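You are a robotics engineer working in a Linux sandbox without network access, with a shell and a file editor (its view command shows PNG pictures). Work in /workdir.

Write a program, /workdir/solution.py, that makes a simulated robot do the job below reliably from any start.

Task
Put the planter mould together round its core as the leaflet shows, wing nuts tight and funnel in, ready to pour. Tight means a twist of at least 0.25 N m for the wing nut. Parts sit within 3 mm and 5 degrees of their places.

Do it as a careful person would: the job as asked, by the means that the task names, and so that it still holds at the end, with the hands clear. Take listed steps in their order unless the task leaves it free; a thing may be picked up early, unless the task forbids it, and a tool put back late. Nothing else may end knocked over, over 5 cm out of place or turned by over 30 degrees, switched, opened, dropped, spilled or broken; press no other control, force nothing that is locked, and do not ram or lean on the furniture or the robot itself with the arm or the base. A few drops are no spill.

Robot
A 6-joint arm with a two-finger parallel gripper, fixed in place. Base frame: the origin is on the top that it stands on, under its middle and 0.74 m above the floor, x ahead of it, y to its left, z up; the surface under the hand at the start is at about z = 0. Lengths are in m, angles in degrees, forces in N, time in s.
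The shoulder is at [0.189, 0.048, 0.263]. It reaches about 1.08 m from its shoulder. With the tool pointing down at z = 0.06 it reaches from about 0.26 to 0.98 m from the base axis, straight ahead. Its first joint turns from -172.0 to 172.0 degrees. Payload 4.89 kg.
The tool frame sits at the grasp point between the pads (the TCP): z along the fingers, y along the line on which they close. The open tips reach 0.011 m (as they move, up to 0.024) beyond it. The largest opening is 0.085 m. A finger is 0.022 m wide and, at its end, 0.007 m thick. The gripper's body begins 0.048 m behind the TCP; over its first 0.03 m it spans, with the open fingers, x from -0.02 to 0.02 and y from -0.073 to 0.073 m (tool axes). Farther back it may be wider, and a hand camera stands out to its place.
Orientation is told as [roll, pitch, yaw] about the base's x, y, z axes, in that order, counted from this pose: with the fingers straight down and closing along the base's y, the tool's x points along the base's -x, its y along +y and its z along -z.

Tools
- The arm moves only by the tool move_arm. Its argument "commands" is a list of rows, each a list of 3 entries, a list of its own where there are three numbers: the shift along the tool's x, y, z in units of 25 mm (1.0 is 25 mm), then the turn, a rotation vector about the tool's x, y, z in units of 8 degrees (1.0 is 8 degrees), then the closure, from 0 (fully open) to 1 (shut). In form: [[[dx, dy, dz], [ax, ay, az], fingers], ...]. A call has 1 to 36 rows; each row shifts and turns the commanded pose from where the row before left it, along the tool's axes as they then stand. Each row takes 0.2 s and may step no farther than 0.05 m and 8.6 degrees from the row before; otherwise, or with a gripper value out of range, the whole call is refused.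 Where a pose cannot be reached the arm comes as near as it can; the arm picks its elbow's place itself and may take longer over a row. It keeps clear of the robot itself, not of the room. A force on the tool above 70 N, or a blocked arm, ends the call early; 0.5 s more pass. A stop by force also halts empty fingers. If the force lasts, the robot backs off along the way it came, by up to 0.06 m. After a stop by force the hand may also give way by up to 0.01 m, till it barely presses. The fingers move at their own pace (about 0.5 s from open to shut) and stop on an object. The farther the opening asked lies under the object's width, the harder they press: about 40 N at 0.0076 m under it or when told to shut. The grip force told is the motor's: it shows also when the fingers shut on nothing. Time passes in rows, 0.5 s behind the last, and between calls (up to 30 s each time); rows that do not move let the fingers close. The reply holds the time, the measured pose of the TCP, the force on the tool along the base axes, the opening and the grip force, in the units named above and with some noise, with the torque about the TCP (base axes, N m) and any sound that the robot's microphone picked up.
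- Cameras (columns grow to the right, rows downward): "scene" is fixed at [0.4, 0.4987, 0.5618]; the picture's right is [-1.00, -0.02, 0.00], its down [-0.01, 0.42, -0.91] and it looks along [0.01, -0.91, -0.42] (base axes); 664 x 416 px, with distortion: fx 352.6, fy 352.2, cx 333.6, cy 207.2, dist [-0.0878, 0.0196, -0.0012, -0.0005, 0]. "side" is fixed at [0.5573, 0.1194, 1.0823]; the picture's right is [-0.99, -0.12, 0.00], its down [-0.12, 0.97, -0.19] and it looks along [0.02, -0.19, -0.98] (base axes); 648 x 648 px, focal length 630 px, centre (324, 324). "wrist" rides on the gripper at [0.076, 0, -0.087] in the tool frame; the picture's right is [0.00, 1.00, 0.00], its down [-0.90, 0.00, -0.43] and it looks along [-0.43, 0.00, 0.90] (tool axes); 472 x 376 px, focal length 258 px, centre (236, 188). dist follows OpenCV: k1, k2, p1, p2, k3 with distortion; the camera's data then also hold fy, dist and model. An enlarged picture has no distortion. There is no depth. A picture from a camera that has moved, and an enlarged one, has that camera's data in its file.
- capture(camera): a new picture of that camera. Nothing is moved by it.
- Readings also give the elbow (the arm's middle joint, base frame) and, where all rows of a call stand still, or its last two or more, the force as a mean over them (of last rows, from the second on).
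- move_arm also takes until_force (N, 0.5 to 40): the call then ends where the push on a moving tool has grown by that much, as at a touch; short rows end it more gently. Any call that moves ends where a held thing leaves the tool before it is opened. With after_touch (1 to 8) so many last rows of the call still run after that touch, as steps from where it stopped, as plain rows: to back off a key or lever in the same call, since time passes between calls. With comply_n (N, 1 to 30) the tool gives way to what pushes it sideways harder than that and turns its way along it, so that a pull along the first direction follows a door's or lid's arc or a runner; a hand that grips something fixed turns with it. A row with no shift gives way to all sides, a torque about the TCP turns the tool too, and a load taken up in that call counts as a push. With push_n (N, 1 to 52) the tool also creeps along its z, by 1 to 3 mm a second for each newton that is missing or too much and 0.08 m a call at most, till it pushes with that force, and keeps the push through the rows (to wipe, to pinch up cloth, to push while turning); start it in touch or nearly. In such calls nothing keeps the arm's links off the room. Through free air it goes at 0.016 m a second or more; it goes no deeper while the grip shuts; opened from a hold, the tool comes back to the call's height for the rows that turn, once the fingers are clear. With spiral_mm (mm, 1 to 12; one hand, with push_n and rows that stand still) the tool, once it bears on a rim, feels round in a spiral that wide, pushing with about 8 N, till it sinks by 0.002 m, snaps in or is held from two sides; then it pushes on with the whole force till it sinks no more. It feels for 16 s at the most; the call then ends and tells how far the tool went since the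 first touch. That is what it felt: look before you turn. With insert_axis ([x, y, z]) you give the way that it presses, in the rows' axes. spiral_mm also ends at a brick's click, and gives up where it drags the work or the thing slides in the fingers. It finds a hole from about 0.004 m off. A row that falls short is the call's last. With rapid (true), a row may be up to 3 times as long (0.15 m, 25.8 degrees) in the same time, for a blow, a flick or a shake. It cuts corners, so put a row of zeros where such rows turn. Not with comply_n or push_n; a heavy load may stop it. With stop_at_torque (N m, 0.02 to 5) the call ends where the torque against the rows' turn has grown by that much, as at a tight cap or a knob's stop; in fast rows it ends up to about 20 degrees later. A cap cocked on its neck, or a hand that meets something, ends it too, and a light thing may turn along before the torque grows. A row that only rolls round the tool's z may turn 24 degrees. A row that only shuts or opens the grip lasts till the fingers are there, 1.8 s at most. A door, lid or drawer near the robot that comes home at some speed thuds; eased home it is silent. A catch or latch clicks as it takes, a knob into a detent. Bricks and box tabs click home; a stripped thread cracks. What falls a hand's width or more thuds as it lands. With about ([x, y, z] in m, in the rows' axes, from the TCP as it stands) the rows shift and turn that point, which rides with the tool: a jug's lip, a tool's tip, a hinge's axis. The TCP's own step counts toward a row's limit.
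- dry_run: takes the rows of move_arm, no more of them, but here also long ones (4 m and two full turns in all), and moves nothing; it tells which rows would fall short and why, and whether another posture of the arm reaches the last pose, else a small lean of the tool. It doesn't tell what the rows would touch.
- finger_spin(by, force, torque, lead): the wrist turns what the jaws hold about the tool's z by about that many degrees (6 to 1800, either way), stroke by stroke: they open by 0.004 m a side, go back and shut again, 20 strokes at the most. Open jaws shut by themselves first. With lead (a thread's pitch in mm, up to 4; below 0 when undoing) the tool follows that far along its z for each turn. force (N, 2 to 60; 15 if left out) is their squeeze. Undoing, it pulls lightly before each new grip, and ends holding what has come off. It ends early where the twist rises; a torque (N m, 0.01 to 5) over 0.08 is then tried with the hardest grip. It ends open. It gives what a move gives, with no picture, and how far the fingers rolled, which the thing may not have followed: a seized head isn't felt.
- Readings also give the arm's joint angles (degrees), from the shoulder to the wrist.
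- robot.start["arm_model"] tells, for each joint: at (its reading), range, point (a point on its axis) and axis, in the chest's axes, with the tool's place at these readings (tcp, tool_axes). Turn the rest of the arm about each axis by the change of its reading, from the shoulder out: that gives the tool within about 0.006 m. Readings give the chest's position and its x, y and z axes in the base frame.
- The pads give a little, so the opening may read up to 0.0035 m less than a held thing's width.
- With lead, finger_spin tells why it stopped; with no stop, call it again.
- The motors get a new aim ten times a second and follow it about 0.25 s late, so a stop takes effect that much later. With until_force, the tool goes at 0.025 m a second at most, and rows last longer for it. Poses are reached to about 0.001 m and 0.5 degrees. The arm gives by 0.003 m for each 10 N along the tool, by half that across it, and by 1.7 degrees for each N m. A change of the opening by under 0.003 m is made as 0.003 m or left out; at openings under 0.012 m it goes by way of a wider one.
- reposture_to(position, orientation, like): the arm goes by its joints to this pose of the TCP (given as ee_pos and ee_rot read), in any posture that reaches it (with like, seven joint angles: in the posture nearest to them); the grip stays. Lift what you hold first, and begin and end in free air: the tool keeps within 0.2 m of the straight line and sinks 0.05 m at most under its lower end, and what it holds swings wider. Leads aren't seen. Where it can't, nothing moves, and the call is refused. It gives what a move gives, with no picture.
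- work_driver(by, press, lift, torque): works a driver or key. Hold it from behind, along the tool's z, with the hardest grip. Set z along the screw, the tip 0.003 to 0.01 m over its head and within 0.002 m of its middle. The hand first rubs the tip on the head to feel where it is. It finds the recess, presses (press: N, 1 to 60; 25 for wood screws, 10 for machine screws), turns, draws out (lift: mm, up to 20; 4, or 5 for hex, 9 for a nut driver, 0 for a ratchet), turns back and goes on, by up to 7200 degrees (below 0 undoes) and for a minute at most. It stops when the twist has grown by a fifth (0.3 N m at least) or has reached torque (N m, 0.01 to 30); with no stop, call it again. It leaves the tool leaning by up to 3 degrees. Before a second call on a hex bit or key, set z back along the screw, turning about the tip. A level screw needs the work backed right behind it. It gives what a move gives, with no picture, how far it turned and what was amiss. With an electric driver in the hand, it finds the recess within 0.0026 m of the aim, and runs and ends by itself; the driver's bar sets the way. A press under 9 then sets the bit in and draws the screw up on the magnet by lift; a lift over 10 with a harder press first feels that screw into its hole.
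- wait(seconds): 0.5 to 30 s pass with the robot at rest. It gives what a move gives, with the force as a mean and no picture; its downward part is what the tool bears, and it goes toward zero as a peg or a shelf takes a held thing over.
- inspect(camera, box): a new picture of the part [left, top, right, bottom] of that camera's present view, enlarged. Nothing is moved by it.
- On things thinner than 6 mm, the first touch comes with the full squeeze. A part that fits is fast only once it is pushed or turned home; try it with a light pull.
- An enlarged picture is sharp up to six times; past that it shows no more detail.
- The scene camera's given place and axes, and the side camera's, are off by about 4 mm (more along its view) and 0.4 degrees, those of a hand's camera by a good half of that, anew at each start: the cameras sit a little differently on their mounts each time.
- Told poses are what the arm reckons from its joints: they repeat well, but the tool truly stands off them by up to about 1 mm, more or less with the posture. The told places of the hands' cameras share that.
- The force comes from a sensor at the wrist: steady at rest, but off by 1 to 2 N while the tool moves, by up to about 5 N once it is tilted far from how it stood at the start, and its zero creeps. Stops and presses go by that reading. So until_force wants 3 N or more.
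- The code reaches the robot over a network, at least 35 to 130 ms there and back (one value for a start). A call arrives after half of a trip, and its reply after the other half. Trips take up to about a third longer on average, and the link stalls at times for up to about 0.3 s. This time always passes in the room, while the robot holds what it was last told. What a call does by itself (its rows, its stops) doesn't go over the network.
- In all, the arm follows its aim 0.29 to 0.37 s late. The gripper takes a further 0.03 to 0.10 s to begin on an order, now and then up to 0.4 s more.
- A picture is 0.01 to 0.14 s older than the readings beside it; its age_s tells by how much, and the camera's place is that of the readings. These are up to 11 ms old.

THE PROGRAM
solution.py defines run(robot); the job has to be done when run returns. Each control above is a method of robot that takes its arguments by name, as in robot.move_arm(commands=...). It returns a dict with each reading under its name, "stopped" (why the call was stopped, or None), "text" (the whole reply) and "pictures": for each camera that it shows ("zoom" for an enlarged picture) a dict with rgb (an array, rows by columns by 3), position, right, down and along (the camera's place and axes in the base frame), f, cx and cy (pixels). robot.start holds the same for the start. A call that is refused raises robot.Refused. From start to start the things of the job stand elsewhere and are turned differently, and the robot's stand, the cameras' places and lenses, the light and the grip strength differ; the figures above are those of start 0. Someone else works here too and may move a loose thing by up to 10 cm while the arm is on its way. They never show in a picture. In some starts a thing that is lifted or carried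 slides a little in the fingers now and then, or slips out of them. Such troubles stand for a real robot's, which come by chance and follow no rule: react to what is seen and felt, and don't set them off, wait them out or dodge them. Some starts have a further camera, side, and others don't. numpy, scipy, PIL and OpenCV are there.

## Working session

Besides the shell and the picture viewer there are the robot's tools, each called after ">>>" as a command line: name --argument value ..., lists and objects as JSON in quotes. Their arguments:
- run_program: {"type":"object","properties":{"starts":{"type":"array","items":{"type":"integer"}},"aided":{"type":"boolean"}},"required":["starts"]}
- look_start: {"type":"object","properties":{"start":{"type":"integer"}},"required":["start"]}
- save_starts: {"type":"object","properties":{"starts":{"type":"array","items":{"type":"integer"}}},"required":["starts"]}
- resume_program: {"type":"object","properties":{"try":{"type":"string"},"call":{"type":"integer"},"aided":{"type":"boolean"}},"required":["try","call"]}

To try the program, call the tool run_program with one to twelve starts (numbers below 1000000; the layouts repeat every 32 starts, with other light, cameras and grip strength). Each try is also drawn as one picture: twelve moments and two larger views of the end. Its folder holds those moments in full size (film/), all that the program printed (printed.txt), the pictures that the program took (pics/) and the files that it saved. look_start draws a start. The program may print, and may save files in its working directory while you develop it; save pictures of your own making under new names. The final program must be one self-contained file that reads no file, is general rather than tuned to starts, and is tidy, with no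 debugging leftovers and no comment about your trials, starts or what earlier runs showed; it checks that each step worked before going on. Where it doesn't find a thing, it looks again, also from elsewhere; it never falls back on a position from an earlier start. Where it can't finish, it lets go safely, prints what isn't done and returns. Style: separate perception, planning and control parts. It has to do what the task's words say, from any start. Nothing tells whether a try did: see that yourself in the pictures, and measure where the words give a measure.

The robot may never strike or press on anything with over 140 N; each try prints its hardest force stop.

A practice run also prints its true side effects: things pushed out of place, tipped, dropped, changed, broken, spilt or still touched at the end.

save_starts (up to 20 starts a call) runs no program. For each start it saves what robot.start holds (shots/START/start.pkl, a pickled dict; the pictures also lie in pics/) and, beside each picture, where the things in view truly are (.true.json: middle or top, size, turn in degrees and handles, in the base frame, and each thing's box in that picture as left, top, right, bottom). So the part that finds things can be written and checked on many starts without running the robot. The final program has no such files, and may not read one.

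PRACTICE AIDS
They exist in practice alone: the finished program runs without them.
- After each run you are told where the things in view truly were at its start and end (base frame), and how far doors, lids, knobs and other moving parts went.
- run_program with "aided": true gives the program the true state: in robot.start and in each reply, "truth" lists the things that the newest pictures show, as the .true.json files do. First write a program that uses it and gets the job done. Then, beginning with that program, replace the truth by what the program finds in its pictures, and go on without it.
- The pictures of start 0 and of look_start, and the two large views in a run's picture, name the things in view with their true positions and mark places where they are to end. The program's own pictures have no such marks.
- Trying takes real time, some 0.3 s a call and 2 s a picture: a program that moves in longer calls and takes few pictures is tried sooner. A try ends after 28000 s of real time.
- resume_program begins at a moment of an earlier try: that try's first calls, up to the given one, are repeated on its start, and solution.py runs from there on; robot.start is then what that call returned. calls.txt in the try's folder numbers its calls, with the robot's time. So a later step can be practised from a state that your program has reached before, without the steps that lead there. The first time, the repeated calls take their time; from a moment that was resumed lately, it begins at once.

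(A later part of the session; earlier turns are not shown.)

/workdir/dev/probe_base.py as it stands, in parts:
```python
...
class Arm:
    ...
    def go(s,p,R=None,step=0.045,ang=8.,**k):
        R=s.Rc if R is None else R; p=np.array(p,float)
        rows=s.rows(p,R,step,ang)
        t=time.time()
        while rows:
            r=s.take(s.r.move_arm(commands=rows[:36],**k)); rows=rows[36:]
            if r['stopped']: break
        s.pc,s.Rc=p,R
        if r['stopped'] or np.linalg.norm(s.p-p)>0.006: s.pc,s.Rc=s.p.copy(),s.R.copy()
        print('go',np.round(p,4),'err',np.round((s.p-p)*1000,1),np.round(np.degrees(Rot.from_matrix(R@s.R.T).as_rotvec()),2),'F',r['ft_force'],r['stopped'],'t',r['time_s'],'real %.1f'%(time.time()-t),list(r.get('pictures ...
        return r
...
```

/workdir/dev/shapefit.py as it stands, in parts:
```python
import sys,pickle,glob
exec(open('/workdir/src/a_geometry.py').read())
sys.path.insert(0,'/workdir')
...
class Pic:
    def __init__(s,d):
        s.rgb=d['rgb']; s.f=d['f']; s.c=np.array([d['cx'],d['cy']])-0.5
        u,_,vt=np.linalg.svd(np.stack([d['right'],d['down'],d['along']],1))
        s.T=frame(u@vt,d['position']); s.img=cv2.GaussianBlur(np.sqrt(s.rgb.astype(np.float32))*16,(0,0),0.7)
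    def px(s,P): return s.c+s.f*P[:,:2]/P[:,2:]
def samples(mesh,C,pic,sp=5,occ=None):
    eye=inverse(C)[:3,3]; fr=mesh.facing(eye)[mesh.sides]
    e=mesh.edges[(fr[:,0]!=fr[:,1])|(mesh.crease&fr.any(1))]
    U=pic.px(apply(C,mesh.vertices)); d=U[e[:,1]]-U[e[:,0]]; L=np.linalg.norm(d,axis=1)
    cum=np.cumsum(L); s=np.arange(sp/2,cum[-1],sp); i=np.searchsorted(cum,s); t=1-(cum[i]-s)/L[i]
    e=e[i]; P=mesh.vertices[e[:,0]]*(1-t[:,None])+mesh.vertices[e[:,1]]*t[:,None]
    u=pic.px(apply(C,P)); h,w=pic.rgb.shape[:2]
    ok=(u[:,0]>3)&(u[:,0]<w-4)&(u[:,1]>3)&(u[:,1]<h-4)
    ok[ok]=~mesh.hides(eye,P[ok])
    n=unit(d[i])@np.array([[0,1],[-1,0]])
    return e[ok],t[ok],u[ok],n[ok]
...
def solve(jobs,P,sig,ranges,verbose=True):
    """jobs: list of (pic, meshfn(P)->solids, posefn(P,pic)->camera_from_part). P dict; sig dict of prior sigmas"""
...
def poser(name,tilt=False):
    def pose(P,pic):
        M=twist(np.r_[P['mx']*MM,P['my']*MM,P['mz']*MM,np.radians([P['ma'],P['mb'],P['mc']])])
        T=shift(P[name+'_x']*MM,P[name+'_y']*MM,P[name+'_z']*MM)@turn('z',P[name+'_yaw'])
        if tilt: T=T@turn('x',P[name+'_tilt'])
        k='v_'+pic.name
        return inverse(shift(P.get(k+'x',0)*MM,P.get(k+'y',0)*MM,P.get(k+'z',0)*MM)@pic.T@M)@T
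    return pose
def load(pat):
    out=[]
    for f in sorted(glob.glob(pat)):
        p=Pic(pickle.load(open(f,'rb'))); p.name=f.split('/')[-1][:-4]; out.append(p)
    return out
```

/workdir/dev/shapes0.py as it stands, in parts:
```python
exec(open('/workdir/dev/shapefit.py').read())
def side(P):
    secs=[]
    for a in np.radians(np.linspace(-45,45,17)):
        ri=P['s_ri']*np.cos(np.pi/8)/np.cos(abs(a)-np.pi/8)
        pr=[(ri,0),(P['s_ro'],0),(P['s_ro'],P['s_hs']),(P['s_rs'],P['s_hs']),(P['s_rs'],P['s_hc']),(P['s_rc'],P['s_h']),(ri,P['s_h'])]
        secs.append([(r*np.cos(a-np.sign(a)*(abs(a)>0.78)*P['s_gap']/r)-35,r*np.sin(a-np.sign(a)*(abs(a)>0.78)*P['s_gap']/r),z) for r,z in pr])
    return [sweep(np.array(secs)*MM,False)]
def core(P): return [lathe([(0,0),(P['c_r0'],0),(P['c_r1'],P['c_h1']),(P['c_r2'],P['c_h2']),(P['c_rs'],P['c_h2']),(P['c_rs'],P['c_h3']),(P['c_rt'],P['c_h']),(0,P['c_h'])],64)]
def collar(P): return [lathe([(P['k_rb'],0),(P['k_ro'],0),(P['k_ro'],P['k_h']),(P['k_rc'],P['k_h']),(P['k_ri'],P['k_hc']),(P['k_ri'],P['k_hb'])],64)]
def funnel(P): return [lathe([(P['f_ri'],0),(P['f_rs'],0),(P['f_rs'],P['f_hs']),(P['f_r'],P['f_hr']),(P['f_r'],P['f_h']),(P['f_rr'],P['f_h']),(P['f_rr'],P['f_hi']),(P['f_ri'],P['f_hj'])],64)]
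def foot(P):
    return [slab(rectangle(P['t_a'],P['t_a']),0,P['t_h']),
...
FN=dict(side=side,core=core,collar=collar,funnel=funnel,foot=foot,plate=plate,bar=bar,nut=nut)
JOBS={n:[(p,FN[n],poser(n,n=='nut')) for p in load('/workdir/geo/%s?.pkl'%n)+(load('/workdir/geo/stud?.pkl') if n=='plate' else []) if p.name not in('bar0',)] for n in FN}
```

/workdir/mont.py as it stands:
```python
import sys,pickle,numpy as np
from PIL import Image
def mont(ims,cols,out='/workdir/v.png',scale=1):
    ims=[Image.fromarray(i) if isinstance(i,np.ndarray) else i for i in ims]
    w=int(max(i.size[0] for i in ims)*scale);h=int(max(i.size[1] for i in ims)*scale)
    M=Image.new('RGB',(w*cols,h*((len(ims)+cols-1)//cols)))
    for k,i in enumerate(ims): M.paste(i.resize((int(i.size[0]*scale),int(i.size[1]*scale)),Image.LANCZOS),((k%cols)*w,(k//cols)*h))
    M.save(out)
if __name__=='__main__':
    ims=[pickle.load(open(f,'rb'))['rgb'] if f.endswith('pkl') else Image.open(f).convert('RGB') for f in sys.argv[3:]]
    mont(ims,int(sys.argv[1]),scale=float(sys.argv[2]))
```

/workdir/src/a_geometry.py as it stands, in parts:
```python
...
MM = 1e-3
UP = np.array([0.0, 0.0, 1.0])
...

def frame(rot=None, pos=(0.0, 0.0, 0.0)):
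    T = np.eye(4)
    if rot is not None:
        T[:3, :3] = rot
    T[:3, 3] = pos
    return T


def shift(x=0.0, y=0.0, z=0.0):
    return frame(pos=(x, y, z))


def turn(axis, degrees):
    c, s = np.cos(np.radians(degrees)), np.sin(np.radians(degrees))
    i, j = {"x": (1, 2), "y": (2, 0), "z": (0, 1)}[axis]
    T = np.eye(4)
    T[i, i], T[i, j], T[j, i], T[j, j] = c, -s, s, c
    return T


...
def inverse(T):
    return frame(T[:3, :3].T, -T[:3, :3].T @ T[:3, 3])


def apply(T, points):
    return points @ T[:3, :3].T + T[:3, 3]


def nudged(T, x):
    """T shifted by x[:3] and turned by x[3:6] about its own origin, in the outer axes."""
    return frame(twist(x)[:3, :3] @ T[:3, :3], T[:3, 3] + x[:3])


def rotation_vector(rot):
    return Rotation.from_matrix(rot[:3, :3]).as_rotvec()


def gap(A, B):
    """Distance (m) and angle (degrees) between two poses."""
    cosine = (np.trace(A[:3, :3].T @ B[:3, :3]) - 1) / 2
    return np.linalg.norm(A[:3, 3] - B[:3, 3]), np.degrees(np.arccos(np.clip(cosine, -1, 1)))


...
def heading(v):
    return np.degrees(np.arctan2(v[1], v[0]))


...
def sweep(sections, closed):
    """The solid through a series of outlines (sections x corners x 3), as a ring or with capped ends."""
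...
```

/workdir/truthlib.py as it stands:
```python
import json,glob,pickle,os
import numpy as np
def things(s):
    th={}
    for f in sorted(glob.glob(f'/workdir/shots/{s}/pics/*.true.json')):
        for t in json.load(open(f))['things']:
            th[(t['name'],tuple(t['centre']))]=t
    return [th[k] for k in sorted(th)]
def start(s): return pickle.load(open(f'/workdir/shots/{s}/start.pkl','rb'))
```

View /workdir/v.png

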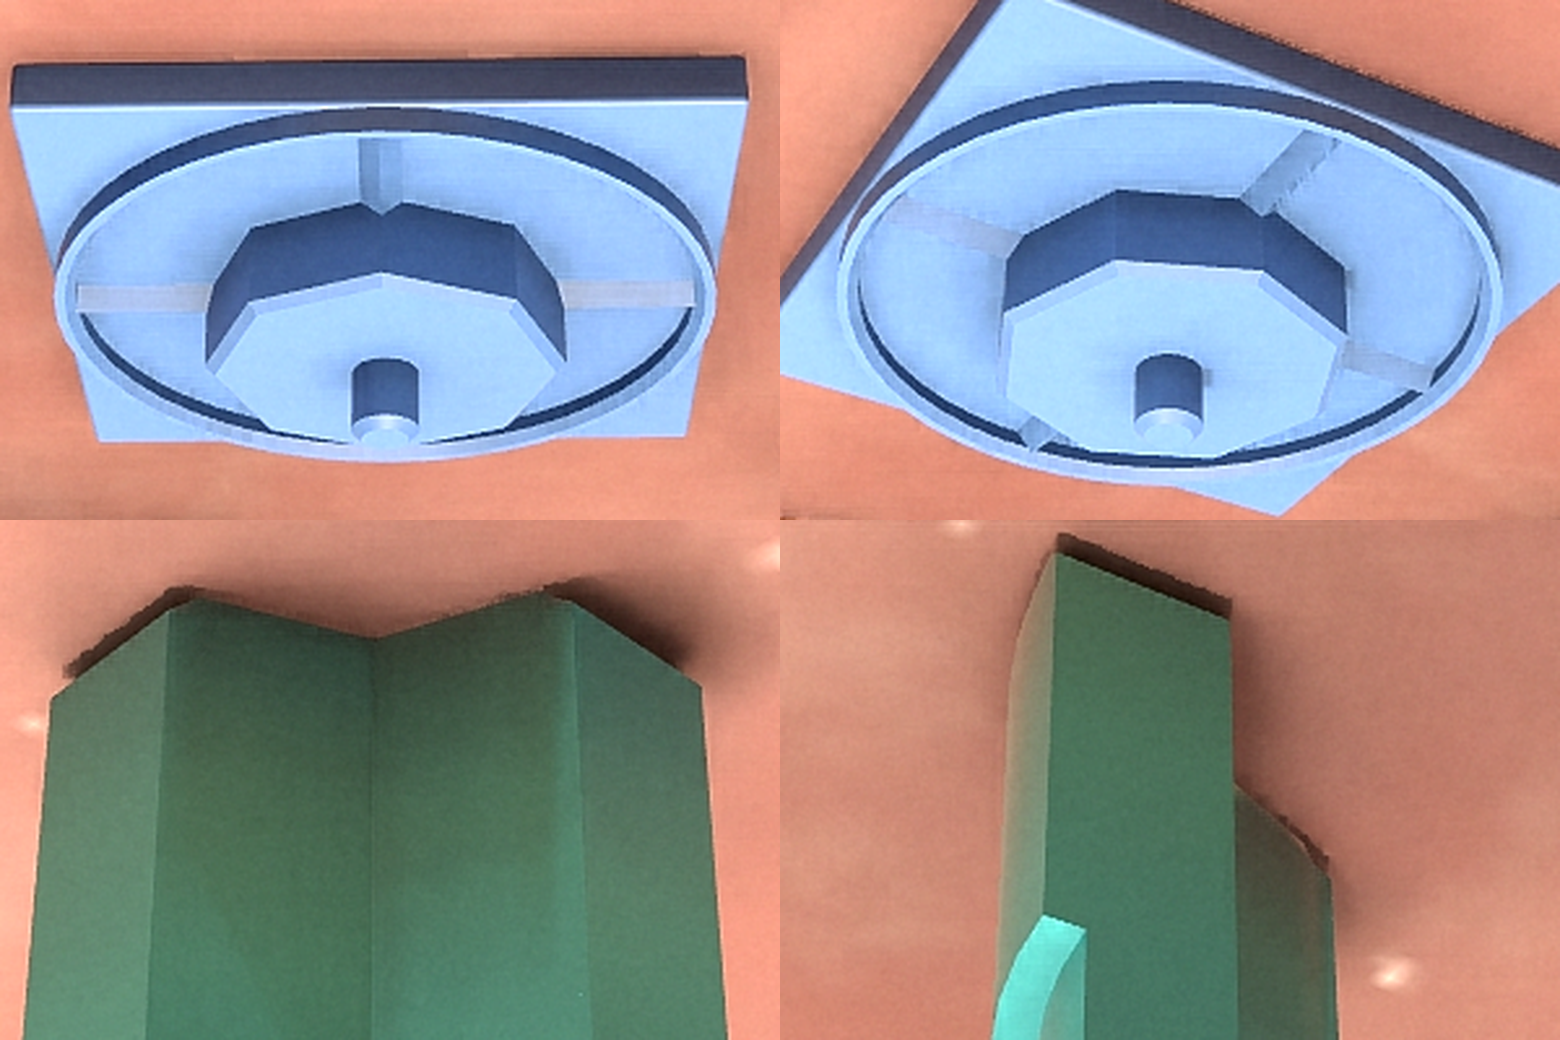

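```bash
cd /workdir; python3 - <<'E'
s=open('dev/shapefit.py').read()
s=s.replace("return inverse(shift(P.get(k+'x',0)*MM,P.get(k+'y',0)*MM,P.get(k+'z',0)*MM)@pic.T@M)@T","C=inverse(shift(P.get(k+'x',0)*MM,P.get(k+'y',0)*MM,P.get(k+'z',0)*MM)@pic.T@M)@T; C[:2]*=1+P.get('fs',0)/100; return C")
s=s.replace("eye=inverse(C)[:3,3]","eye=np.linalg.inv(C)[:3,3]")
open('dev/shapefit.py','w').write(s)
s=open('dev/shapes0.py').read()
a=s.index('def side');b=s.index('def core')
s=s[:a]+'''def side(P):
    secs=[]
    for k in np.r_[-1,np.linspace(-1,1,15),1]:
        j=len(secs); sec=[]
        for r,z in [(0,0),(P['s_ro'],0),(P['s_ro'],P['s_hs']),(P['s_rs'],P['s_hs']),(P['s_rs'],P['s_hc']),(P['s_rc'],P['s_h']),(0,P['s_h'])]:
            rr=r or P['s_ri']; a=k*(np.pi/4-(P['s_gap']+(0 if j in(0,16) else P['s_c']))/rr)
            if not r: r=rr*np.cos(np.pi/8)/np.cos(abs(a)-np.pi/8)
            sec.append((r*np.cos(a)-35,r*np.sin(a),z or (P['s_c'] if j in(0,16) else 0)))
        secs.append(sec)
    return [sweep(np.array(secs)*MM,False)]
'''+s[b:]
open('dev/shapes0.py','w').write(s)
E
cat > t.py <<'E'
exec(open('dev/shapes0.py').read())
P=pickle.load(open('P2.pkl','rb'))
P.update(fs=0,s_c=3,s_hs=48,s_ro=46,s_rs=42,s_rc=40,s_ri=27.6,t_h=8,t_rb=27.2,t_rb2=25.6,t_hb=22,t_hb1=20.5,t_rc=48.5,t_ri=46.5,t_ro=50,t_hr=12,t_hc=10,b_b=17,b_r=7.6,b_rc=8.8,b_rs=4.5,b_rsc=5.7,nut_z=9.4,p_h=20,p_hf=16,p_d=80,c_r0=19,c_r1=16.2,c_h1=37,c_h2=40,c_rs=6,f_hs=12,f_hr=36,p_rp=8,p_hs=107.5)
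fixed=dict(side=['s_h'],core=['c_h'],collar=['k_ro','k_rb','k_hb','k_h'],funnel=['f_r','f_h'],foot=['t_a','t_hp'],plate=['p_a','p_b','p_ht'],bar=['b_a','b_h'],nut=['n_w'])
pre=dict(side='s_',core='c_',collar='k_',funnel='f_',foot='t_',plate='p_',bar='b_',nut='n_')
allj=sum([JOBS[n] for n in FN],[])
for n in FN:
    if n!='nut': P[n+'_z']=0
for k in P:
    if k.startswith('v_'): P[k]=0
sig=dict(mx=3,my=3,mz=3,ma=.3,mb=.3,mc=.3,fs=1)
for n in FN: sig.update({n+'_x':1,n+'_y':1,n+'_yaw':1,n+'_z':1})
solve(allj,P,sig,[8,6,4,3,3,3,3])
for n in FN:
    print('==',n)
    sig={n+'_x':2,n+'_y':2,n+'_yaw':1,n+'_z':1}
    if n=='nut': sig.update(nut_tilt=2,nut_z=1)
    for p,_,_ in JOBS[n]:
        for a in 'xyz': P['v_'+p.name+a]=0; sig['v_'+p.name+a]=.7
    solve(JOBS[n],P,sig,[6,4,3],verbose=False)
    sig.update({k:0.4 for k in P if k.startswith(pre[n]) and k not in fixed[n]})
    solve(JOBS[n],P,sig,[3,2,2,2,2])
    print(' views',[tuple(round(float(P['v_'+p.name+a]),1) for a in 'xyz') for p,_,_ in JOBS[n]])
pickle.dump(P,open('P3.pkl','wb'))
E
time python3 t.py
```

```text
inl 0.89 rms 0.48 mx=1.29 my=-1.01 mz=-1.88 ma=-0.12 mb=-0.27 mc=-0.07 fs=-1.48 side_x=427.18 side_y=17.73 side_yaw=46.98 side_z=0.05 core_x=865.79 core_y=-91.84 core_yaw=0.05? core_z=-0.21 collar_x=789.12 collar_y=-344.24 collar_yaw=0.22? collar_z=-0.27 funnel_x=911.16 funnel_y=-227.25 funnel_yaw=0.36? funnel_z=-0.06 foot_x=791.35 foot_y=-192.98 foot_yaw=1.29 foot_z=-0.29 plate_x=613.76 plate_y=-204.59 plate_yaw=82.45 plate_z=-0.06 bar_x=217.51 bar_y=-342.85 bar_yaw=57.47 bar_z=-0.83 nut_x=494.89 nut_y=-117.39 nut_yaw=-95.63 nut_z=9.17
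== side
inl 0.94 rms 0.24 side_x=427.29 side_y=17.80 side_yaw=46.96 side_z=0.24? s_ri=27.46 s_ro=45.89 s_hs=48.02 s_rs=41.86 s_hc=64.00 s_rc=39.87 s_gap=0.21 s_c=3.38?
 views [(0.2, -0.1, -0.1), (0.2, -0.3, 0.1), (-0.2, -0.1, -0.0), (-0.3, 0.0, -0.2), (-0.3, 0.0, -0.0), (0.4, 0.2, 0.0), (-0.0, -0.0, 0.2), (-0.0, 0.1, -0.1)]
== core
inl 0.97 rms 0.22 core_x=865.61 core_y=-91.76 core_yaw=0.04? core_z=0.13? c_r0=19.04 c_r1=16.23 c_h1=36.99 c_r2=13.50 c_h2=40.01 c_rs=6.02 c_h3=58.96 c_rt=5.01
 views [(-0.0, -0.0, -0.0), (0.3, 0.0, 0.0), (-0.4, 0.0, -0.2), (0.2, -0.3, 0.3), (0.0, 0.2, -0.2)]
== collar
inl 0.97 rms 0.33 collar_x=789.30 collar_y=-344.21 collar_yaw=0.39? collar_z=-0.41? k_rc=44.15 k_ri=42.65 k_hc=32.56
 views [(0.1, -0.2, -0.2), (-0.5, -0.1, 0.5), (0.2, 0.1, -0.2), (0.2, 0.2, -0.1)]
== funnel
inl 0.95 rms 0.21 funnel_x=911.10 funnel_y=-227.19 funnel_yaw=0.63? funnel_z=0.12? f_ri=4.73 f_rs=7.45 f_hs=11.89 f_hr=35.97 f_rr=23.92 f_hi=36.83 f_hj=13.91?
 views [(0.0, 0.1, -0.2), (0.0, -0.1, 0.2), (-0.1, 0.0, 0.2), (0.0, -0.1, -0.1), (0.1, -0.1, -0.3)]
== foot
inl 0.97 rms 0.31 foot_x=791.31 foot_y=-193.02 foot_yaw=1.29 foot_z=-0.27? t_h=7.61 t_ri=46.88 t_ro=49.89 t_hr=11.83 t_rc=48.35 t_hc=10.16 t_rb=27.18 t_hb1=20.28 t_rb2=25.57 t_hb=21.86 t_rp=5.02 t_hp1=31.32? t_rp2=3.49 t_w=3.01 t_hw=10.76?
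 views [(-0.1, 0.1, -0.0), (0.4, -0.1, 0.0), (0.1, 0.2, 0.1), (-0.1, 0.1, -0.1), (-0.3, -0.1, 0.2), (0.1, -0.2, -0.3)]
== plate
inl 0.97 rms 0.34 plate_x=613.78 plate_y=-204.59 plate_yaw=82.50 plate_z=-0.49 p_h=20.39 p_r=51.17 p_r2=50.80 p_hf=16.32? p_rp=8.05 p_hs=107.49 p_rs=3.98 p_hc=130.07? p_rt=3.04 p_d=80.26
 views [(0.0, -0.1, -0.5), (0.1, -0.4, -0.7), (0.3, -0.4, -0.7), (0.1, 0.2, -0.3), (0.2, -0.5, -0.4), (-0.3, 0.3, 0.1), (-0.1, 0.4, 0.3), (-0.4, 0.3, 2.4)]
== bar
inl 0.95 rms 0.38 bar_x=217.69 bar_y=-342.86 bar_yaw=57.49 bar_z=-1.08? b_b=16.79 b_c=1.01? b_r=7.68? b_rc=9.22? b_d=80.37? b_rs=4.48? b_rsc=6.00
 views [(0.2, 0.4, -0.1), (-0.5, -0.1, 0.0), (0.2, -0.3, 0.2)]
== nut
inl 0.92 rms 0.41 nut_x=494.87 nut_y=-117.41 nut_yaw=-95.59 nut_z=8.52? nut_tilt=96.75 n_rc=5.40 n_r0=9.56 n_r1=8.11 n_h=13.14 n_ri=4.93 n_hc=1.40? n_z0=1.99 n_x1=20.29 n_z1=7.18 n_z2=9.92? n_z3=19.62? n_x4=20.01? n_z4=21.64? n_x5=16.72? n_z5=23.08 n_x6=11.64 n_z6=22.02 n_z7=8.44? n_t=1.91
 views [(-0.2, 0.1, -0.3), (-0.2, -0.2, -0.5), (-0.1, 0.6, 0.7), (-0.0, -0.5, 0.0), (-0.2, 0.3, -0.4), (0.4, -0.2, 0.4), (0.4, -0.1, 0.4)]
real	0m7.292s
user	0m13.505s
sys	0m0.268s
```

```bash
cd /workdir
cat > t.py <<'E'
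exec(open('dev/shapefit.py').read())
ims=[]
for k,ax in[(0,0),(1,1),(2,1)]:
    d,p,R=pickle.load(open('runs/006_start0/hand%d.pkl'%k,'rb')); pic=Pic(d)
    a,z=np.meshgrid(np.arange(-110,110,0.5),np.arange(-230,40,0.5)); P=np.zeros(a.shape+(3,)); P[...,ax]=a*MM; P[...,2]=z*MM
    u=pic.px(apply(inverse(pic.T)@frame(R,p),P.reshape(-1,3))).reshape(a.shape+(2,)).astype(np.float32)
    im=cv2.remap(np.clip((pic.rgb/255.)**0.55*255,0,255).astype(np.uint8),u[...,0],u[...,1],cv2.INTER_CUBIC)
    for v in range(-100,110,20): im[::3,(v+110)*2]=(255,255,0); cv2.putText(im,str(v),((v+110)*2-12,535),0,0.35,(0,0,255))
    for v in range(-220,40,20): im[(v+230)*2,::3]=(255,255,0); cv2.putText(im,str(v),(0,(v+230)*2),0,0.35,(0,0,255))
    ims.append(im)
from truthlib import *
for s,zz in [(26,0.1)]:
    pic=Pic(start(s)['pictures']['side'])
    x,y=np.meshgrid(np.arange(-300,360,1.5),np.arange(405,-405,-1.5)); P=np.stack([x*MM,y*MM,x*0+zz],-1)
    u=pic.px(apply(inverse(pic.T),P.reshape(-1,3))).reshape(x.shape+(2,)).astype(np.float32)
    im=cv2.remap(pic.rgb,u[...,0],u[...,1],cv2.INTER_CUBIC)
    for v in range(-300,360,100): im[::3,int((v+300)/1.5)]=(255,255,0); cv2.putText(im,str(v),(int((v+300)/1.5),535),0,0.35,(0,255,255))
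    for v in range(-400,401,100): im[int((405-v)/1.5),::3]=(255,255,0); cv2.putText(im,str(v),(0,int((405-v)/1.5)),0,0.35,(0,255,255))
    ims.append(im)
mont(ims,4)
import collections
print(collections.Counter(start(s)['pictures']['scene'].get('model') for s in range(32)),[ (start(s)['pictures']['wrist']['f'],start(s)['pictures']['wrist']['rgb'].shape,start(s)['pictures']['wrist'].get('model')) for s in range(0,32,4)])
for s in range(0,32,6):
    st=start(s); w=st['pictures']['wrist']; R=Rotation.from_euler('xyz',st['ee_rot'],degrees=True).as_matrix()@np.diag([-1,1,-1]); print(np.round(R.T@(w['position']-st['ee_pos']),4),np.round(R.T@w['along'],3),st['pictures']['scene']['rgb'].shape,st['pictures']['scene']['f'],st['pictures']['side']['rgb'].shape,st['arm_model']['point'][0])
E
python3 t.py
```

```text
Counter({'radial': 32}) [(257.8, (376, 472, 3), None), (257.8, (376, 472, 3), None), (257.8, (376, 472, 3), None), (257.8, (376, 472, 3), None), (257.8, (376, 472, 3), None), (257.8, (376, 472, 3), None), (257.8, (376, 472, 3), None), (257.8, (376, 472, 3), None)]
[ 0.0756 -0.0009 -0.0864] [-0.429  0.002  0.903] (416, 664, 3) 352.6 (648, 648, 3) [0.06, 0.0, 0.0]
[ 0.0755  0.0006 -0.0866] [-0.431 -0.     0.902] (416, 664, 3) 257.7 (648, 648, 3) [0.06, 0.0, 0.0]
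[ 0.0747  0.0004 -0.0864] [-0.432 -0.     0.902] (416, 664, 3) 251.1 (648, 648, 3) [0.06, 0.0, 0.0]
[ 0.0766 -0.0001 -0.0865] [-0.431 -0.     0.902] (416, 664, 3) 252.2 (648, 648, 3) [0.06, 0.0, 0.0]
[ 0.0767  0.0007 -0.0866] [-0.43   0.003  0.903] (416, 664, 3) 374.5 (648, 648, 3) [0.06, 0.0, 0.0]
[ 0.0764  0.0007 -0.0861] [-0.43  -0.     0.903] (416, 664, 3) 251.1 (648, 648, 3) [0.06, 0.0, 0.0]
```

View /workdir/v.png

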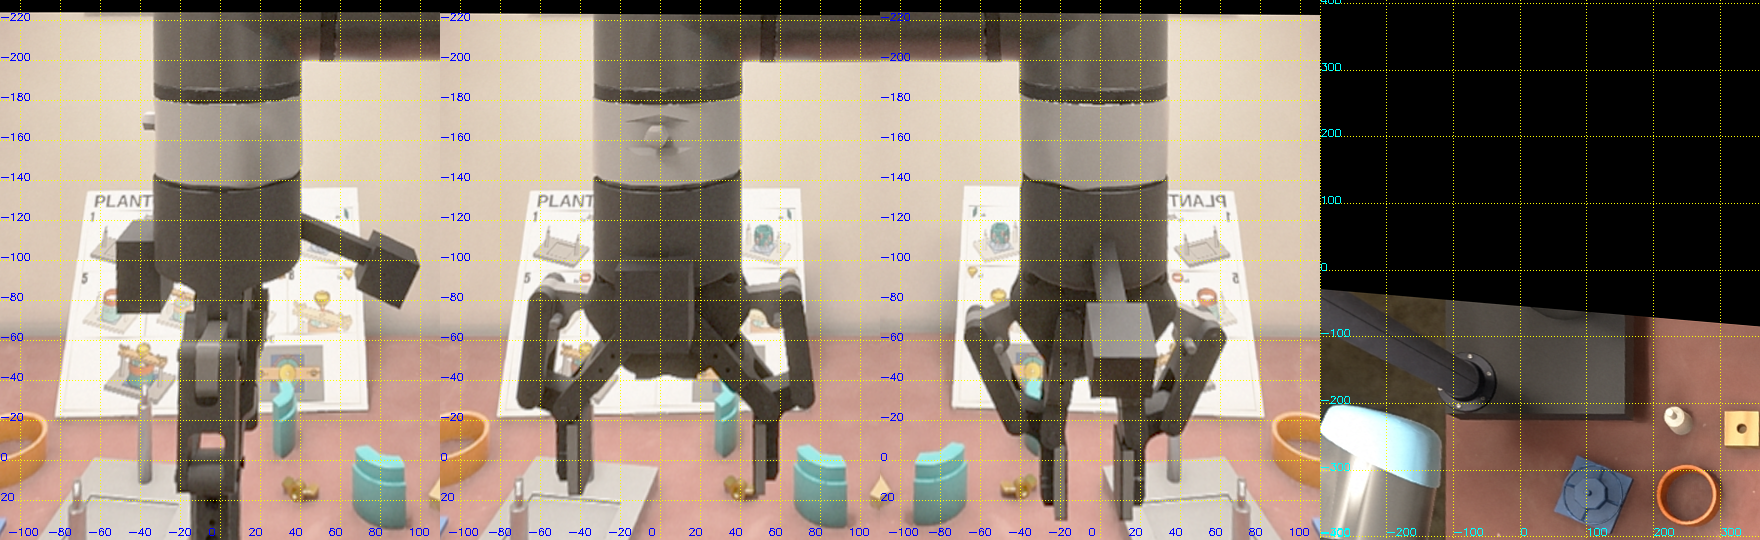

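```bash
cd /workdir; cat > t.py <<'E'
exec(open('dev/shapefit.py').read())
from truthlib import *
ims=[]
def wire(im,pic,P,E,col):
    C=apply(inverse(pic.T),P); 
    if (C[:,2]<0.05).any(): return
    u=pic.px(C)
    for a,b in E: cv2.line(im,tuple(np.round(u[a]).astype(int)),tuple(np.round(u[b]).astype(int)),col,1)
Q=[(0,1),(1,2),(2,3),(3,0)]
for s,cam in [(0,'scene'),(3,'scene'),(11,'scene'),(13,'scene'),(2,'scene'),(23,'side')]:
    d=dict(start(s)['pictures'][cam])
    if 'dist' in d: d['rgb']=cv2.undistort(d['rgb'],np.array([[d['f'],0,d['cx']],[0,d['fy'],d['cy']],[0,0,1]]),d['dist'])
    pic=Pic(d); im=pic.rgb.copy()
    for z in(0.1,0.07): wire(im,pic,np.array([[.16,.215,z],[.16,-.215,z],[-.115,-.215,z],[-.115,.215,z]]),Q,(255,255,0))
    wire(im,pic,np.array([[-.08,-.17,.1],[-.08,-.17,.5]]),[(0,1)],(255,0,0))
    for t in things(s):
        if t['name']=='leaflet':
            T=shift(*t['centre'][:2],0)@turn('z',t['yaw'])
            wire(im,pic,apply(T,np.array([[.21,-.0965,0],[-.21,-.0965,0],[-.21,.0965,.265],[.21,.0965,.265]])),Q,(255,0,255))
            wire(im,pic,apply(T,np.array([[.6,.0965,0],[-.6,.0965,0]])),[(0,1)],(0,255,255))
    ims.append(im[:416])
mont(ims,3)
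E
python3 t.py
```

```text
(no output)
```

View /workdir/v.png

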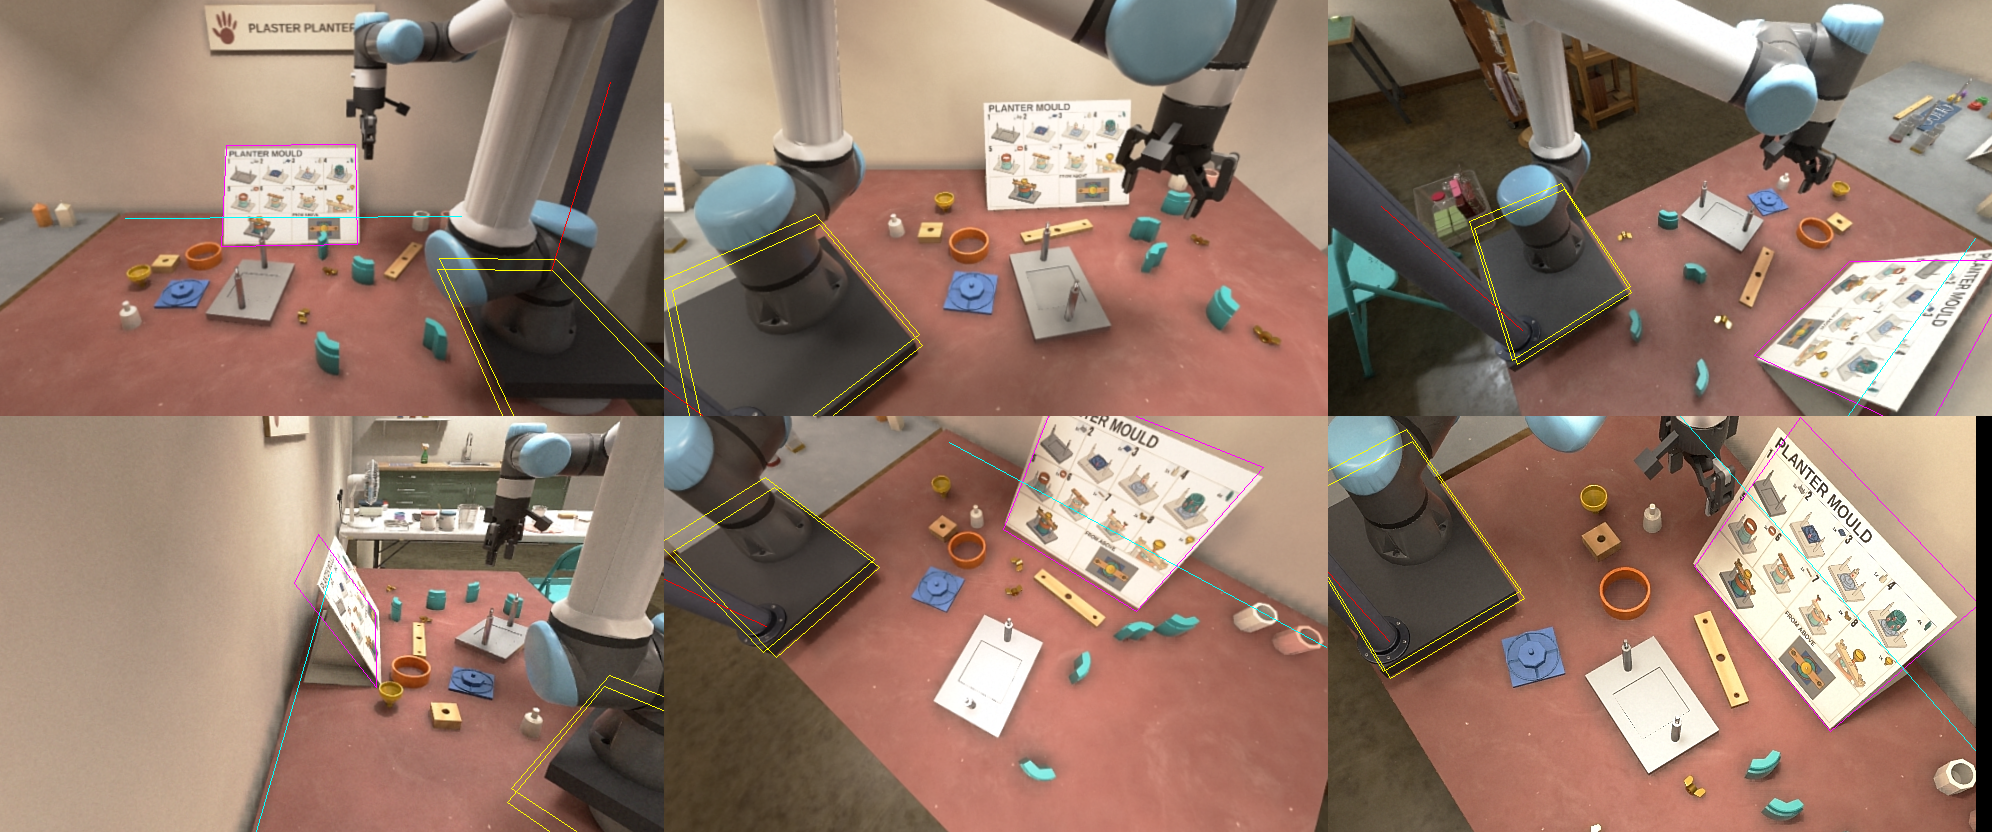

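```bash
cd /workdir
cat > src/d_kinematics.py <<'E'


# ======================================================================================
# Planning: the arm's kinematics
# ======================================================================================

TOOL_DOWN = frame(np.diag([-1.0, 1.0, -1.0]))


class Kinematics:
    """Closed-form model of the six-joint arm in its elbow-up posture; angles in degrees."""

    def __init__(self, start):
        model, used = start["arm_model"], [0, 1, 3, 4, 5, 6]
        point, axis = np.array(model["point"])[used], np.array(model["axis"])[used]
        self.limits = np.array(model["range"])[used]
        self.base = point[0] + start["chest position"]
        flat = point - np.outer(point @ axis[1], axis[1])
        self.upper, self.fore = np.linalg.norm(flat[2] - flat[1]), np.linalg.norm(flat[3] - flat[2])
        self.aside = (point[5] - point[0]) @ axis[1]
        self.link = (point[4] - point[5]) @ axis[4]
        self.tool = (model["tcp"] - point[4]) @ axis[5]

    @staticmethod
    def _plane(azimuth):
        c, s = np.cos(azimuth), np.sin(azimuth)
        return np.array([c, s, 0.0]), np.array([-s, c, 0.0])

    def chain(self, q):
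        """The tool pose, and the arm's links as capsules: (starts, ends, radii)."""
        q1, q2, q3, q4, q5, q6 = np.radians(q)
        ahead, left = self._plane(q1)
        elbow = self.base + self.upper * (ahead * np.sin(q2) + UP * np.cos(q2))
        wrist = elbow + self.fore * (ahead * np.sin(q2 + q3) + UP * np.cos(q2 + q3))
        pitch = q2 + q3 - q4
        out, down = ahead * np.cos(pitch) - UP * np.sin(pitch), -ahead * np.sin(pitch) - UP * np.cos(pitch)
        knuckle = wrist + self.aside * left
        centre = knuckle + self.link * out
        z = down * np.sin(q5) + left * np.cos(q5)
        x = -out * np.cos(q6) - cross(z, out) * np.sin(q6)
        pose = frame(np.stack([x, cross(z, x), z], axis=1), centre + self.tool * z)
        links = [(self.base - 0.15 * UP, self.base, 0.07),
                 (self.base, self.base + 0.15 * left, 0.07),
                 (self.base + 0.138 * left, elbow + 0.138 * left, 0.06),
                 (elbow + 0.15 * left, elbow, 0.065),
                 (elbow, wrist, 0.05),
                 (wrist - 0.02 * left, knuckle, 0.046),
                 (knuckle - 0.025 * out, centre, 0.046),
                 (centre - 0.025 * z, centre + 0.13 * z, 0.044)]
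        return pose, tuple(np.array(column) for column in zip(*links))

    def solve(self, pose, margin=3.0, bend=12.0):
        """Joint angles for a tool pose; None where it is out of reach or near a joint's end."""
        x, z = pose[:3, 0], pose[:3, 2]
        centre = pose[:3, 3] - self.tool * z - self.base
        radius = np.hypot(centre[0], centre[1])
        if radius < 1.15 * self.aside:
            return None
        q1 = np.arctan2(centre[1], centre[0]) - np.arcsin(self.aside / radius)
        ahead, left = self._plane(q1)
        if abs(z @ left) > 0.93:
            return None
        pitch = np.arctan2(-z @ ahead, -z[2])
        out = ahead * np.cos(pitch) - UP * np.sin(pitch)
        far, high = centre @ ahead - self.link * np.cos(pitch), centre[2] + self.link * np.sin(pitch)
        cosine = (far ** 2 + high ** 2 - self.upper ** 2 - self.fore ** 2) / (2 * self.upper * self.fore)
        if not -1 < cosine < np.cos(np.radians(bend)):
            return None
        q3 = np.arccos(cosine)
        q2 = np.arctan2(far, high) - np.arctan2(self.fore * np.sin(q3), self.upper + self.fore * cosine)
        q = np.degrees([q1, q2, q3, q2 + q3 - pitch, np.arccos(z @ left), np.arctan2(-x @ cross(z, out), -x @ out)])
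        inside = np.all(q > self.limits[:, 0] + margin) and np.all(q < self.limits[:, 1] - margin)
        return q if inside else None
E
python3 - <<'E'
s=open('/workdir/src/a_geometry.py').read()
s=s.replace('''def frame(rot''','''def cross(a, b):
    return np.array([a[1] * b[2] - a[2] * b[1], a[2] * b[0] - a[0] * b[2], a[0] * b[1] - a[1] * b[0]])


def frame(rot''')
open('/workdir/src/a_geometry.py','w').write(s)
E
cat > t.py <<'E'
exec(open('src/a_geometry.py').read()+open('src/d_kinematics.py').read())
from truthlib import *
for s in range(32):
    st=start(s); K=Kinematics(st); T=frame(Rotation.from_euler('xyz',st['ee_rot'],degrees=True).as_matrix(),st['ee_pos'])@TOOL_DOWN
    q=np.array(st['joint angles'])[[0,1,3,4,5,6]]
    P=np.array([t['centre'] for t in things(s) if t['name'] not in('leaflet','plaster planter')])-K.base
    az=np.degrees(np.arctan2(P[:,1],P[:,0])); a0=heading(T[:3,3]-K.base); r=np.hypot(P[:,0],P[:,1])
    print(s,'a0 %d'%a0,'az %d %d'%(az.min()-a0,az.max()-a0),'r %.2f %.2f'%(r.min(),r.max()),'%.4f'%gap(K.chain(q)[0],T)[0],'%.1f'%np.abs(K.solve(T)-q).max(),end=' | ')
print(vars(K))
E
python3 t.py
```

```text
0 a0 -52 az -13 54 r 0.15 0.88 0.0004 0.1 | 1 a0 -24 az -19 63 r 0.25 0.92 0.0006 0.1 | 2 a0 -45 az -45 29 r 0.36 0.93 0.0005 0.1 | 3 a0 -41 az -4 71 r 0.29 0.93 0.0008 0.1 | 4 a0 -63 az -28 40 r 0.24 0.94 0.0004 0.0 | 5 a0 -79 az -4 69 r 0.19 0.84 0.0003 0.0 | 6 a0 -57 az -38 30 r 0.28 0.88 0.0011 0.1 | 7 a0 -84 az -1 58 r 0.29 0.95 0.0007 0.1 | 8 a0 -20 az -28 42 r 0.32 0.95 0.0007 0.1 | 9 a0 -18 az -58 23 r 0.25 0.98 0.0007 0.1 | 10 a0 -68 az 16 85 r 0.15 0.89 0.0005 0.1 | 11 a0 -30 az -43 28 r 0.19 0.94 0.0002 0.1 | 12 a0 -39 az -50 17 r 0.18 0.91 0.0005 0.0 | 13 a0 -31 az -17 47 r 0.18 0.96 0.0007 0.1 | 14 a0 7 az -50 28 r 0.16 0.81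 0.0004 0.1 | 15 a0 -49 az -22 40 r 0.29 0.95 0.0007 0.1 | 16 a0 31 az 26 78 r 0.24 0.95 0.0005 0.1 | 17 a0 5 az -80 -10 r 0.24 0.80 0.0005 0.1 | 18 a0 -69 az -11 65 r 0.23 0.85 0.0002 0.0 | 19 a0 -14 az -61 4 r 0.23 0.81 0.0005 0.1 | 20 a0 6 az -41 21 r 0.25 0.88 0.0006 0.1 | 21 a0 -6 az -40 49 r 0.27 0.83 0.0002 0.0 | 22 a0 20 az -84 -27 r 0.22 1.02 0.0007 0.1 | 23 a0 -43 az -49 28 r 0.30 0.96 0.0004 0.1 | 24 a0 19 az -87 -28 r 0.23 0.92 0.0005 0.1 | 25 a0 -92 az 0 66 r 0.27 0.91 0.0006 0.1 | 26 a0 -83 az -10 50 r 0.25 0.94 0.0006 0.1 | 27 a0 9 az -90 -19 r 0.29 0.91 0.0005 0.1 | 28 a0 67 az -59 13 r 0.21 0.91 0.0008 0.1 | 29 a0 -21 az -45 15 r 0.30 0.98 0.0004 0.1 | 30 a0 -79 az -8 54 r 0.32 0.93 0.0009 0.1 | 31 a0 6 az -71 -14 r 0.23 0.93 0.0005 0.1 | {'limits': array([[-170.,  170.],
       [ -95.,  112.],
       [   2.,  164.],
       [ -66.,  273.],
       [-170.,  170.],
       [-175.,  175.]]), 'base': array([ 6.000e-02, -1.000e-04,  2.631e-01]), 'upper': np.float64(0.4250756586542555), 'fore': np.float64(0.3920330336610885), 'aside': np.float64(0.13411750000000003), 'link': np.float64(0.10000128000000005), 'tool': np.float64(0.24205923999999998)}
```

```bash
cd /workdir; cat > src/f_arm.py <<'E'


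# ======================================================================================
# Control: moving the arm
# ======================================================================================

FULL_OPENING = 0.0853


def straight(start, end, step=0.03, degrees=7.0):
    """Evenly spaced poses along the straight way from start (left out) to end."""
    distance, angle = gap(start, end)
    count = max(1, int(np.ceil(max(distance / step, angle / degrees))))
    x = np.r_[end[:3, 3] - start[:3, 3], rotation_vector(end @ inverse(start))]
    return [nudged(start, x * k / count) for k in range(1, count + 1)]


class Arm:
    """Turns tool poses into rows, and keeps the latest readings."""

    def __init__(self, robot):
        self.robot = robot
        self.read(robot.start)
        self.aim = self.pose
        self.opening = FULL_OPENING

    def read(self, reply):
        self.reply = reply
        self.pose = frame(Rotation.from_euler("xyz", reply["ee_rot"], degrees=True).as_matrix(), reply["ee_pos"]) @ TOOL_DOWN
        self.joints = np.array(reply["joint angles"])[[0, 1, 3, 4, 5, 6]]
        self.force = np.array(reply.get("mean force", reply["ft_force"]))
        self.width = reply["width"]
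        return reply

    def rows(self, poses):
        closure = float(np.clip(1 - self.opening / FULL_OPENING, 0, 1))
        steps = [inverse(a) @ b for a, b in zip([self.aim] + poses, poses)]
        return [[(s[:3, 3] / 0.025).tolist(), (np.degrees(rotation_vector(s)) / 8).tolist(), closure] for s in steps]

    def follow(self, poses, **options):
        """Go through the poses, one a row; returns why the arm stopped early, or None."""
        for first in range(0, len(poses), 36):
            chunk = poses[first:first + 36]
            stopped = self.read(self.robot.move_arm(commands=self.rows(chunk), **options))["stopped"]
            self.aim = self.pose if stopped else chunk[-1]
            if stopped:
                return stopped
        return None
E
cat > dev/collect.py <<'E'
import pickle
def run(robot):
    arm=Arm(robot); K=Kinematics(robot.start)
    sc=robot.inspect(camera='scene',box=[0,0,664,416])['pictures']['zoom']
    pickle.dump(sc,open('scene.pkl','wb'))
    P=np.array([t['centre'] for t in robot.start['truth']])-K.base
    a0=np.median(np.degrees(np.arctan2(P[:,1],P[:,0])))
    offs=[-40,0,40] if heading(arm.pose[:3,3]-K.base)<a0 else [40,0,-40]
    arm.follow(straight(arm.aim,shift(z=0.12)@arm.aim,0.045))
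    out=[]
    for o in offs:
        T=shift(*K.base[:2])@turn('z',max(a0+o,-92))@shift(0.42,0,0.48)@TOOL_DOWN@turn('y',8)
        q=K.solve(T); q0=K.solve(arm.aim); n=int(np.abs(q-q0).max()/4.5)+3
        st=arm.follow([K.chain(q0+(q-q0)*k/n)[0] for k in range(1,n)]+[T])
        if st or gap(arm.pose,T)[0]>0.003: print(st,gap(arm.pose,T))
        tiles=[[robot.inspect(camera='wrist',box=[x,y,x+236,y+188])['pictures']['zoom'] for x in(0,236)] for y in(0,188)]
        d=dict(tiles[0][0],rgb=np.vstack([np.hstack([t['rgb'] for t in r]) for r in tiles]),tool=arm.pose,cc=[(t['cx'],t['cy'],t['f']) for r in tiles for t in r])
        out.append(d)
    pickle.dump(out,open('survey.pkl','wb'))
E
cat src/a_geometry.py src/d_kinematics.py src/f_arm.py dev/collect.py > solution.py
```

```text
(no output)
```

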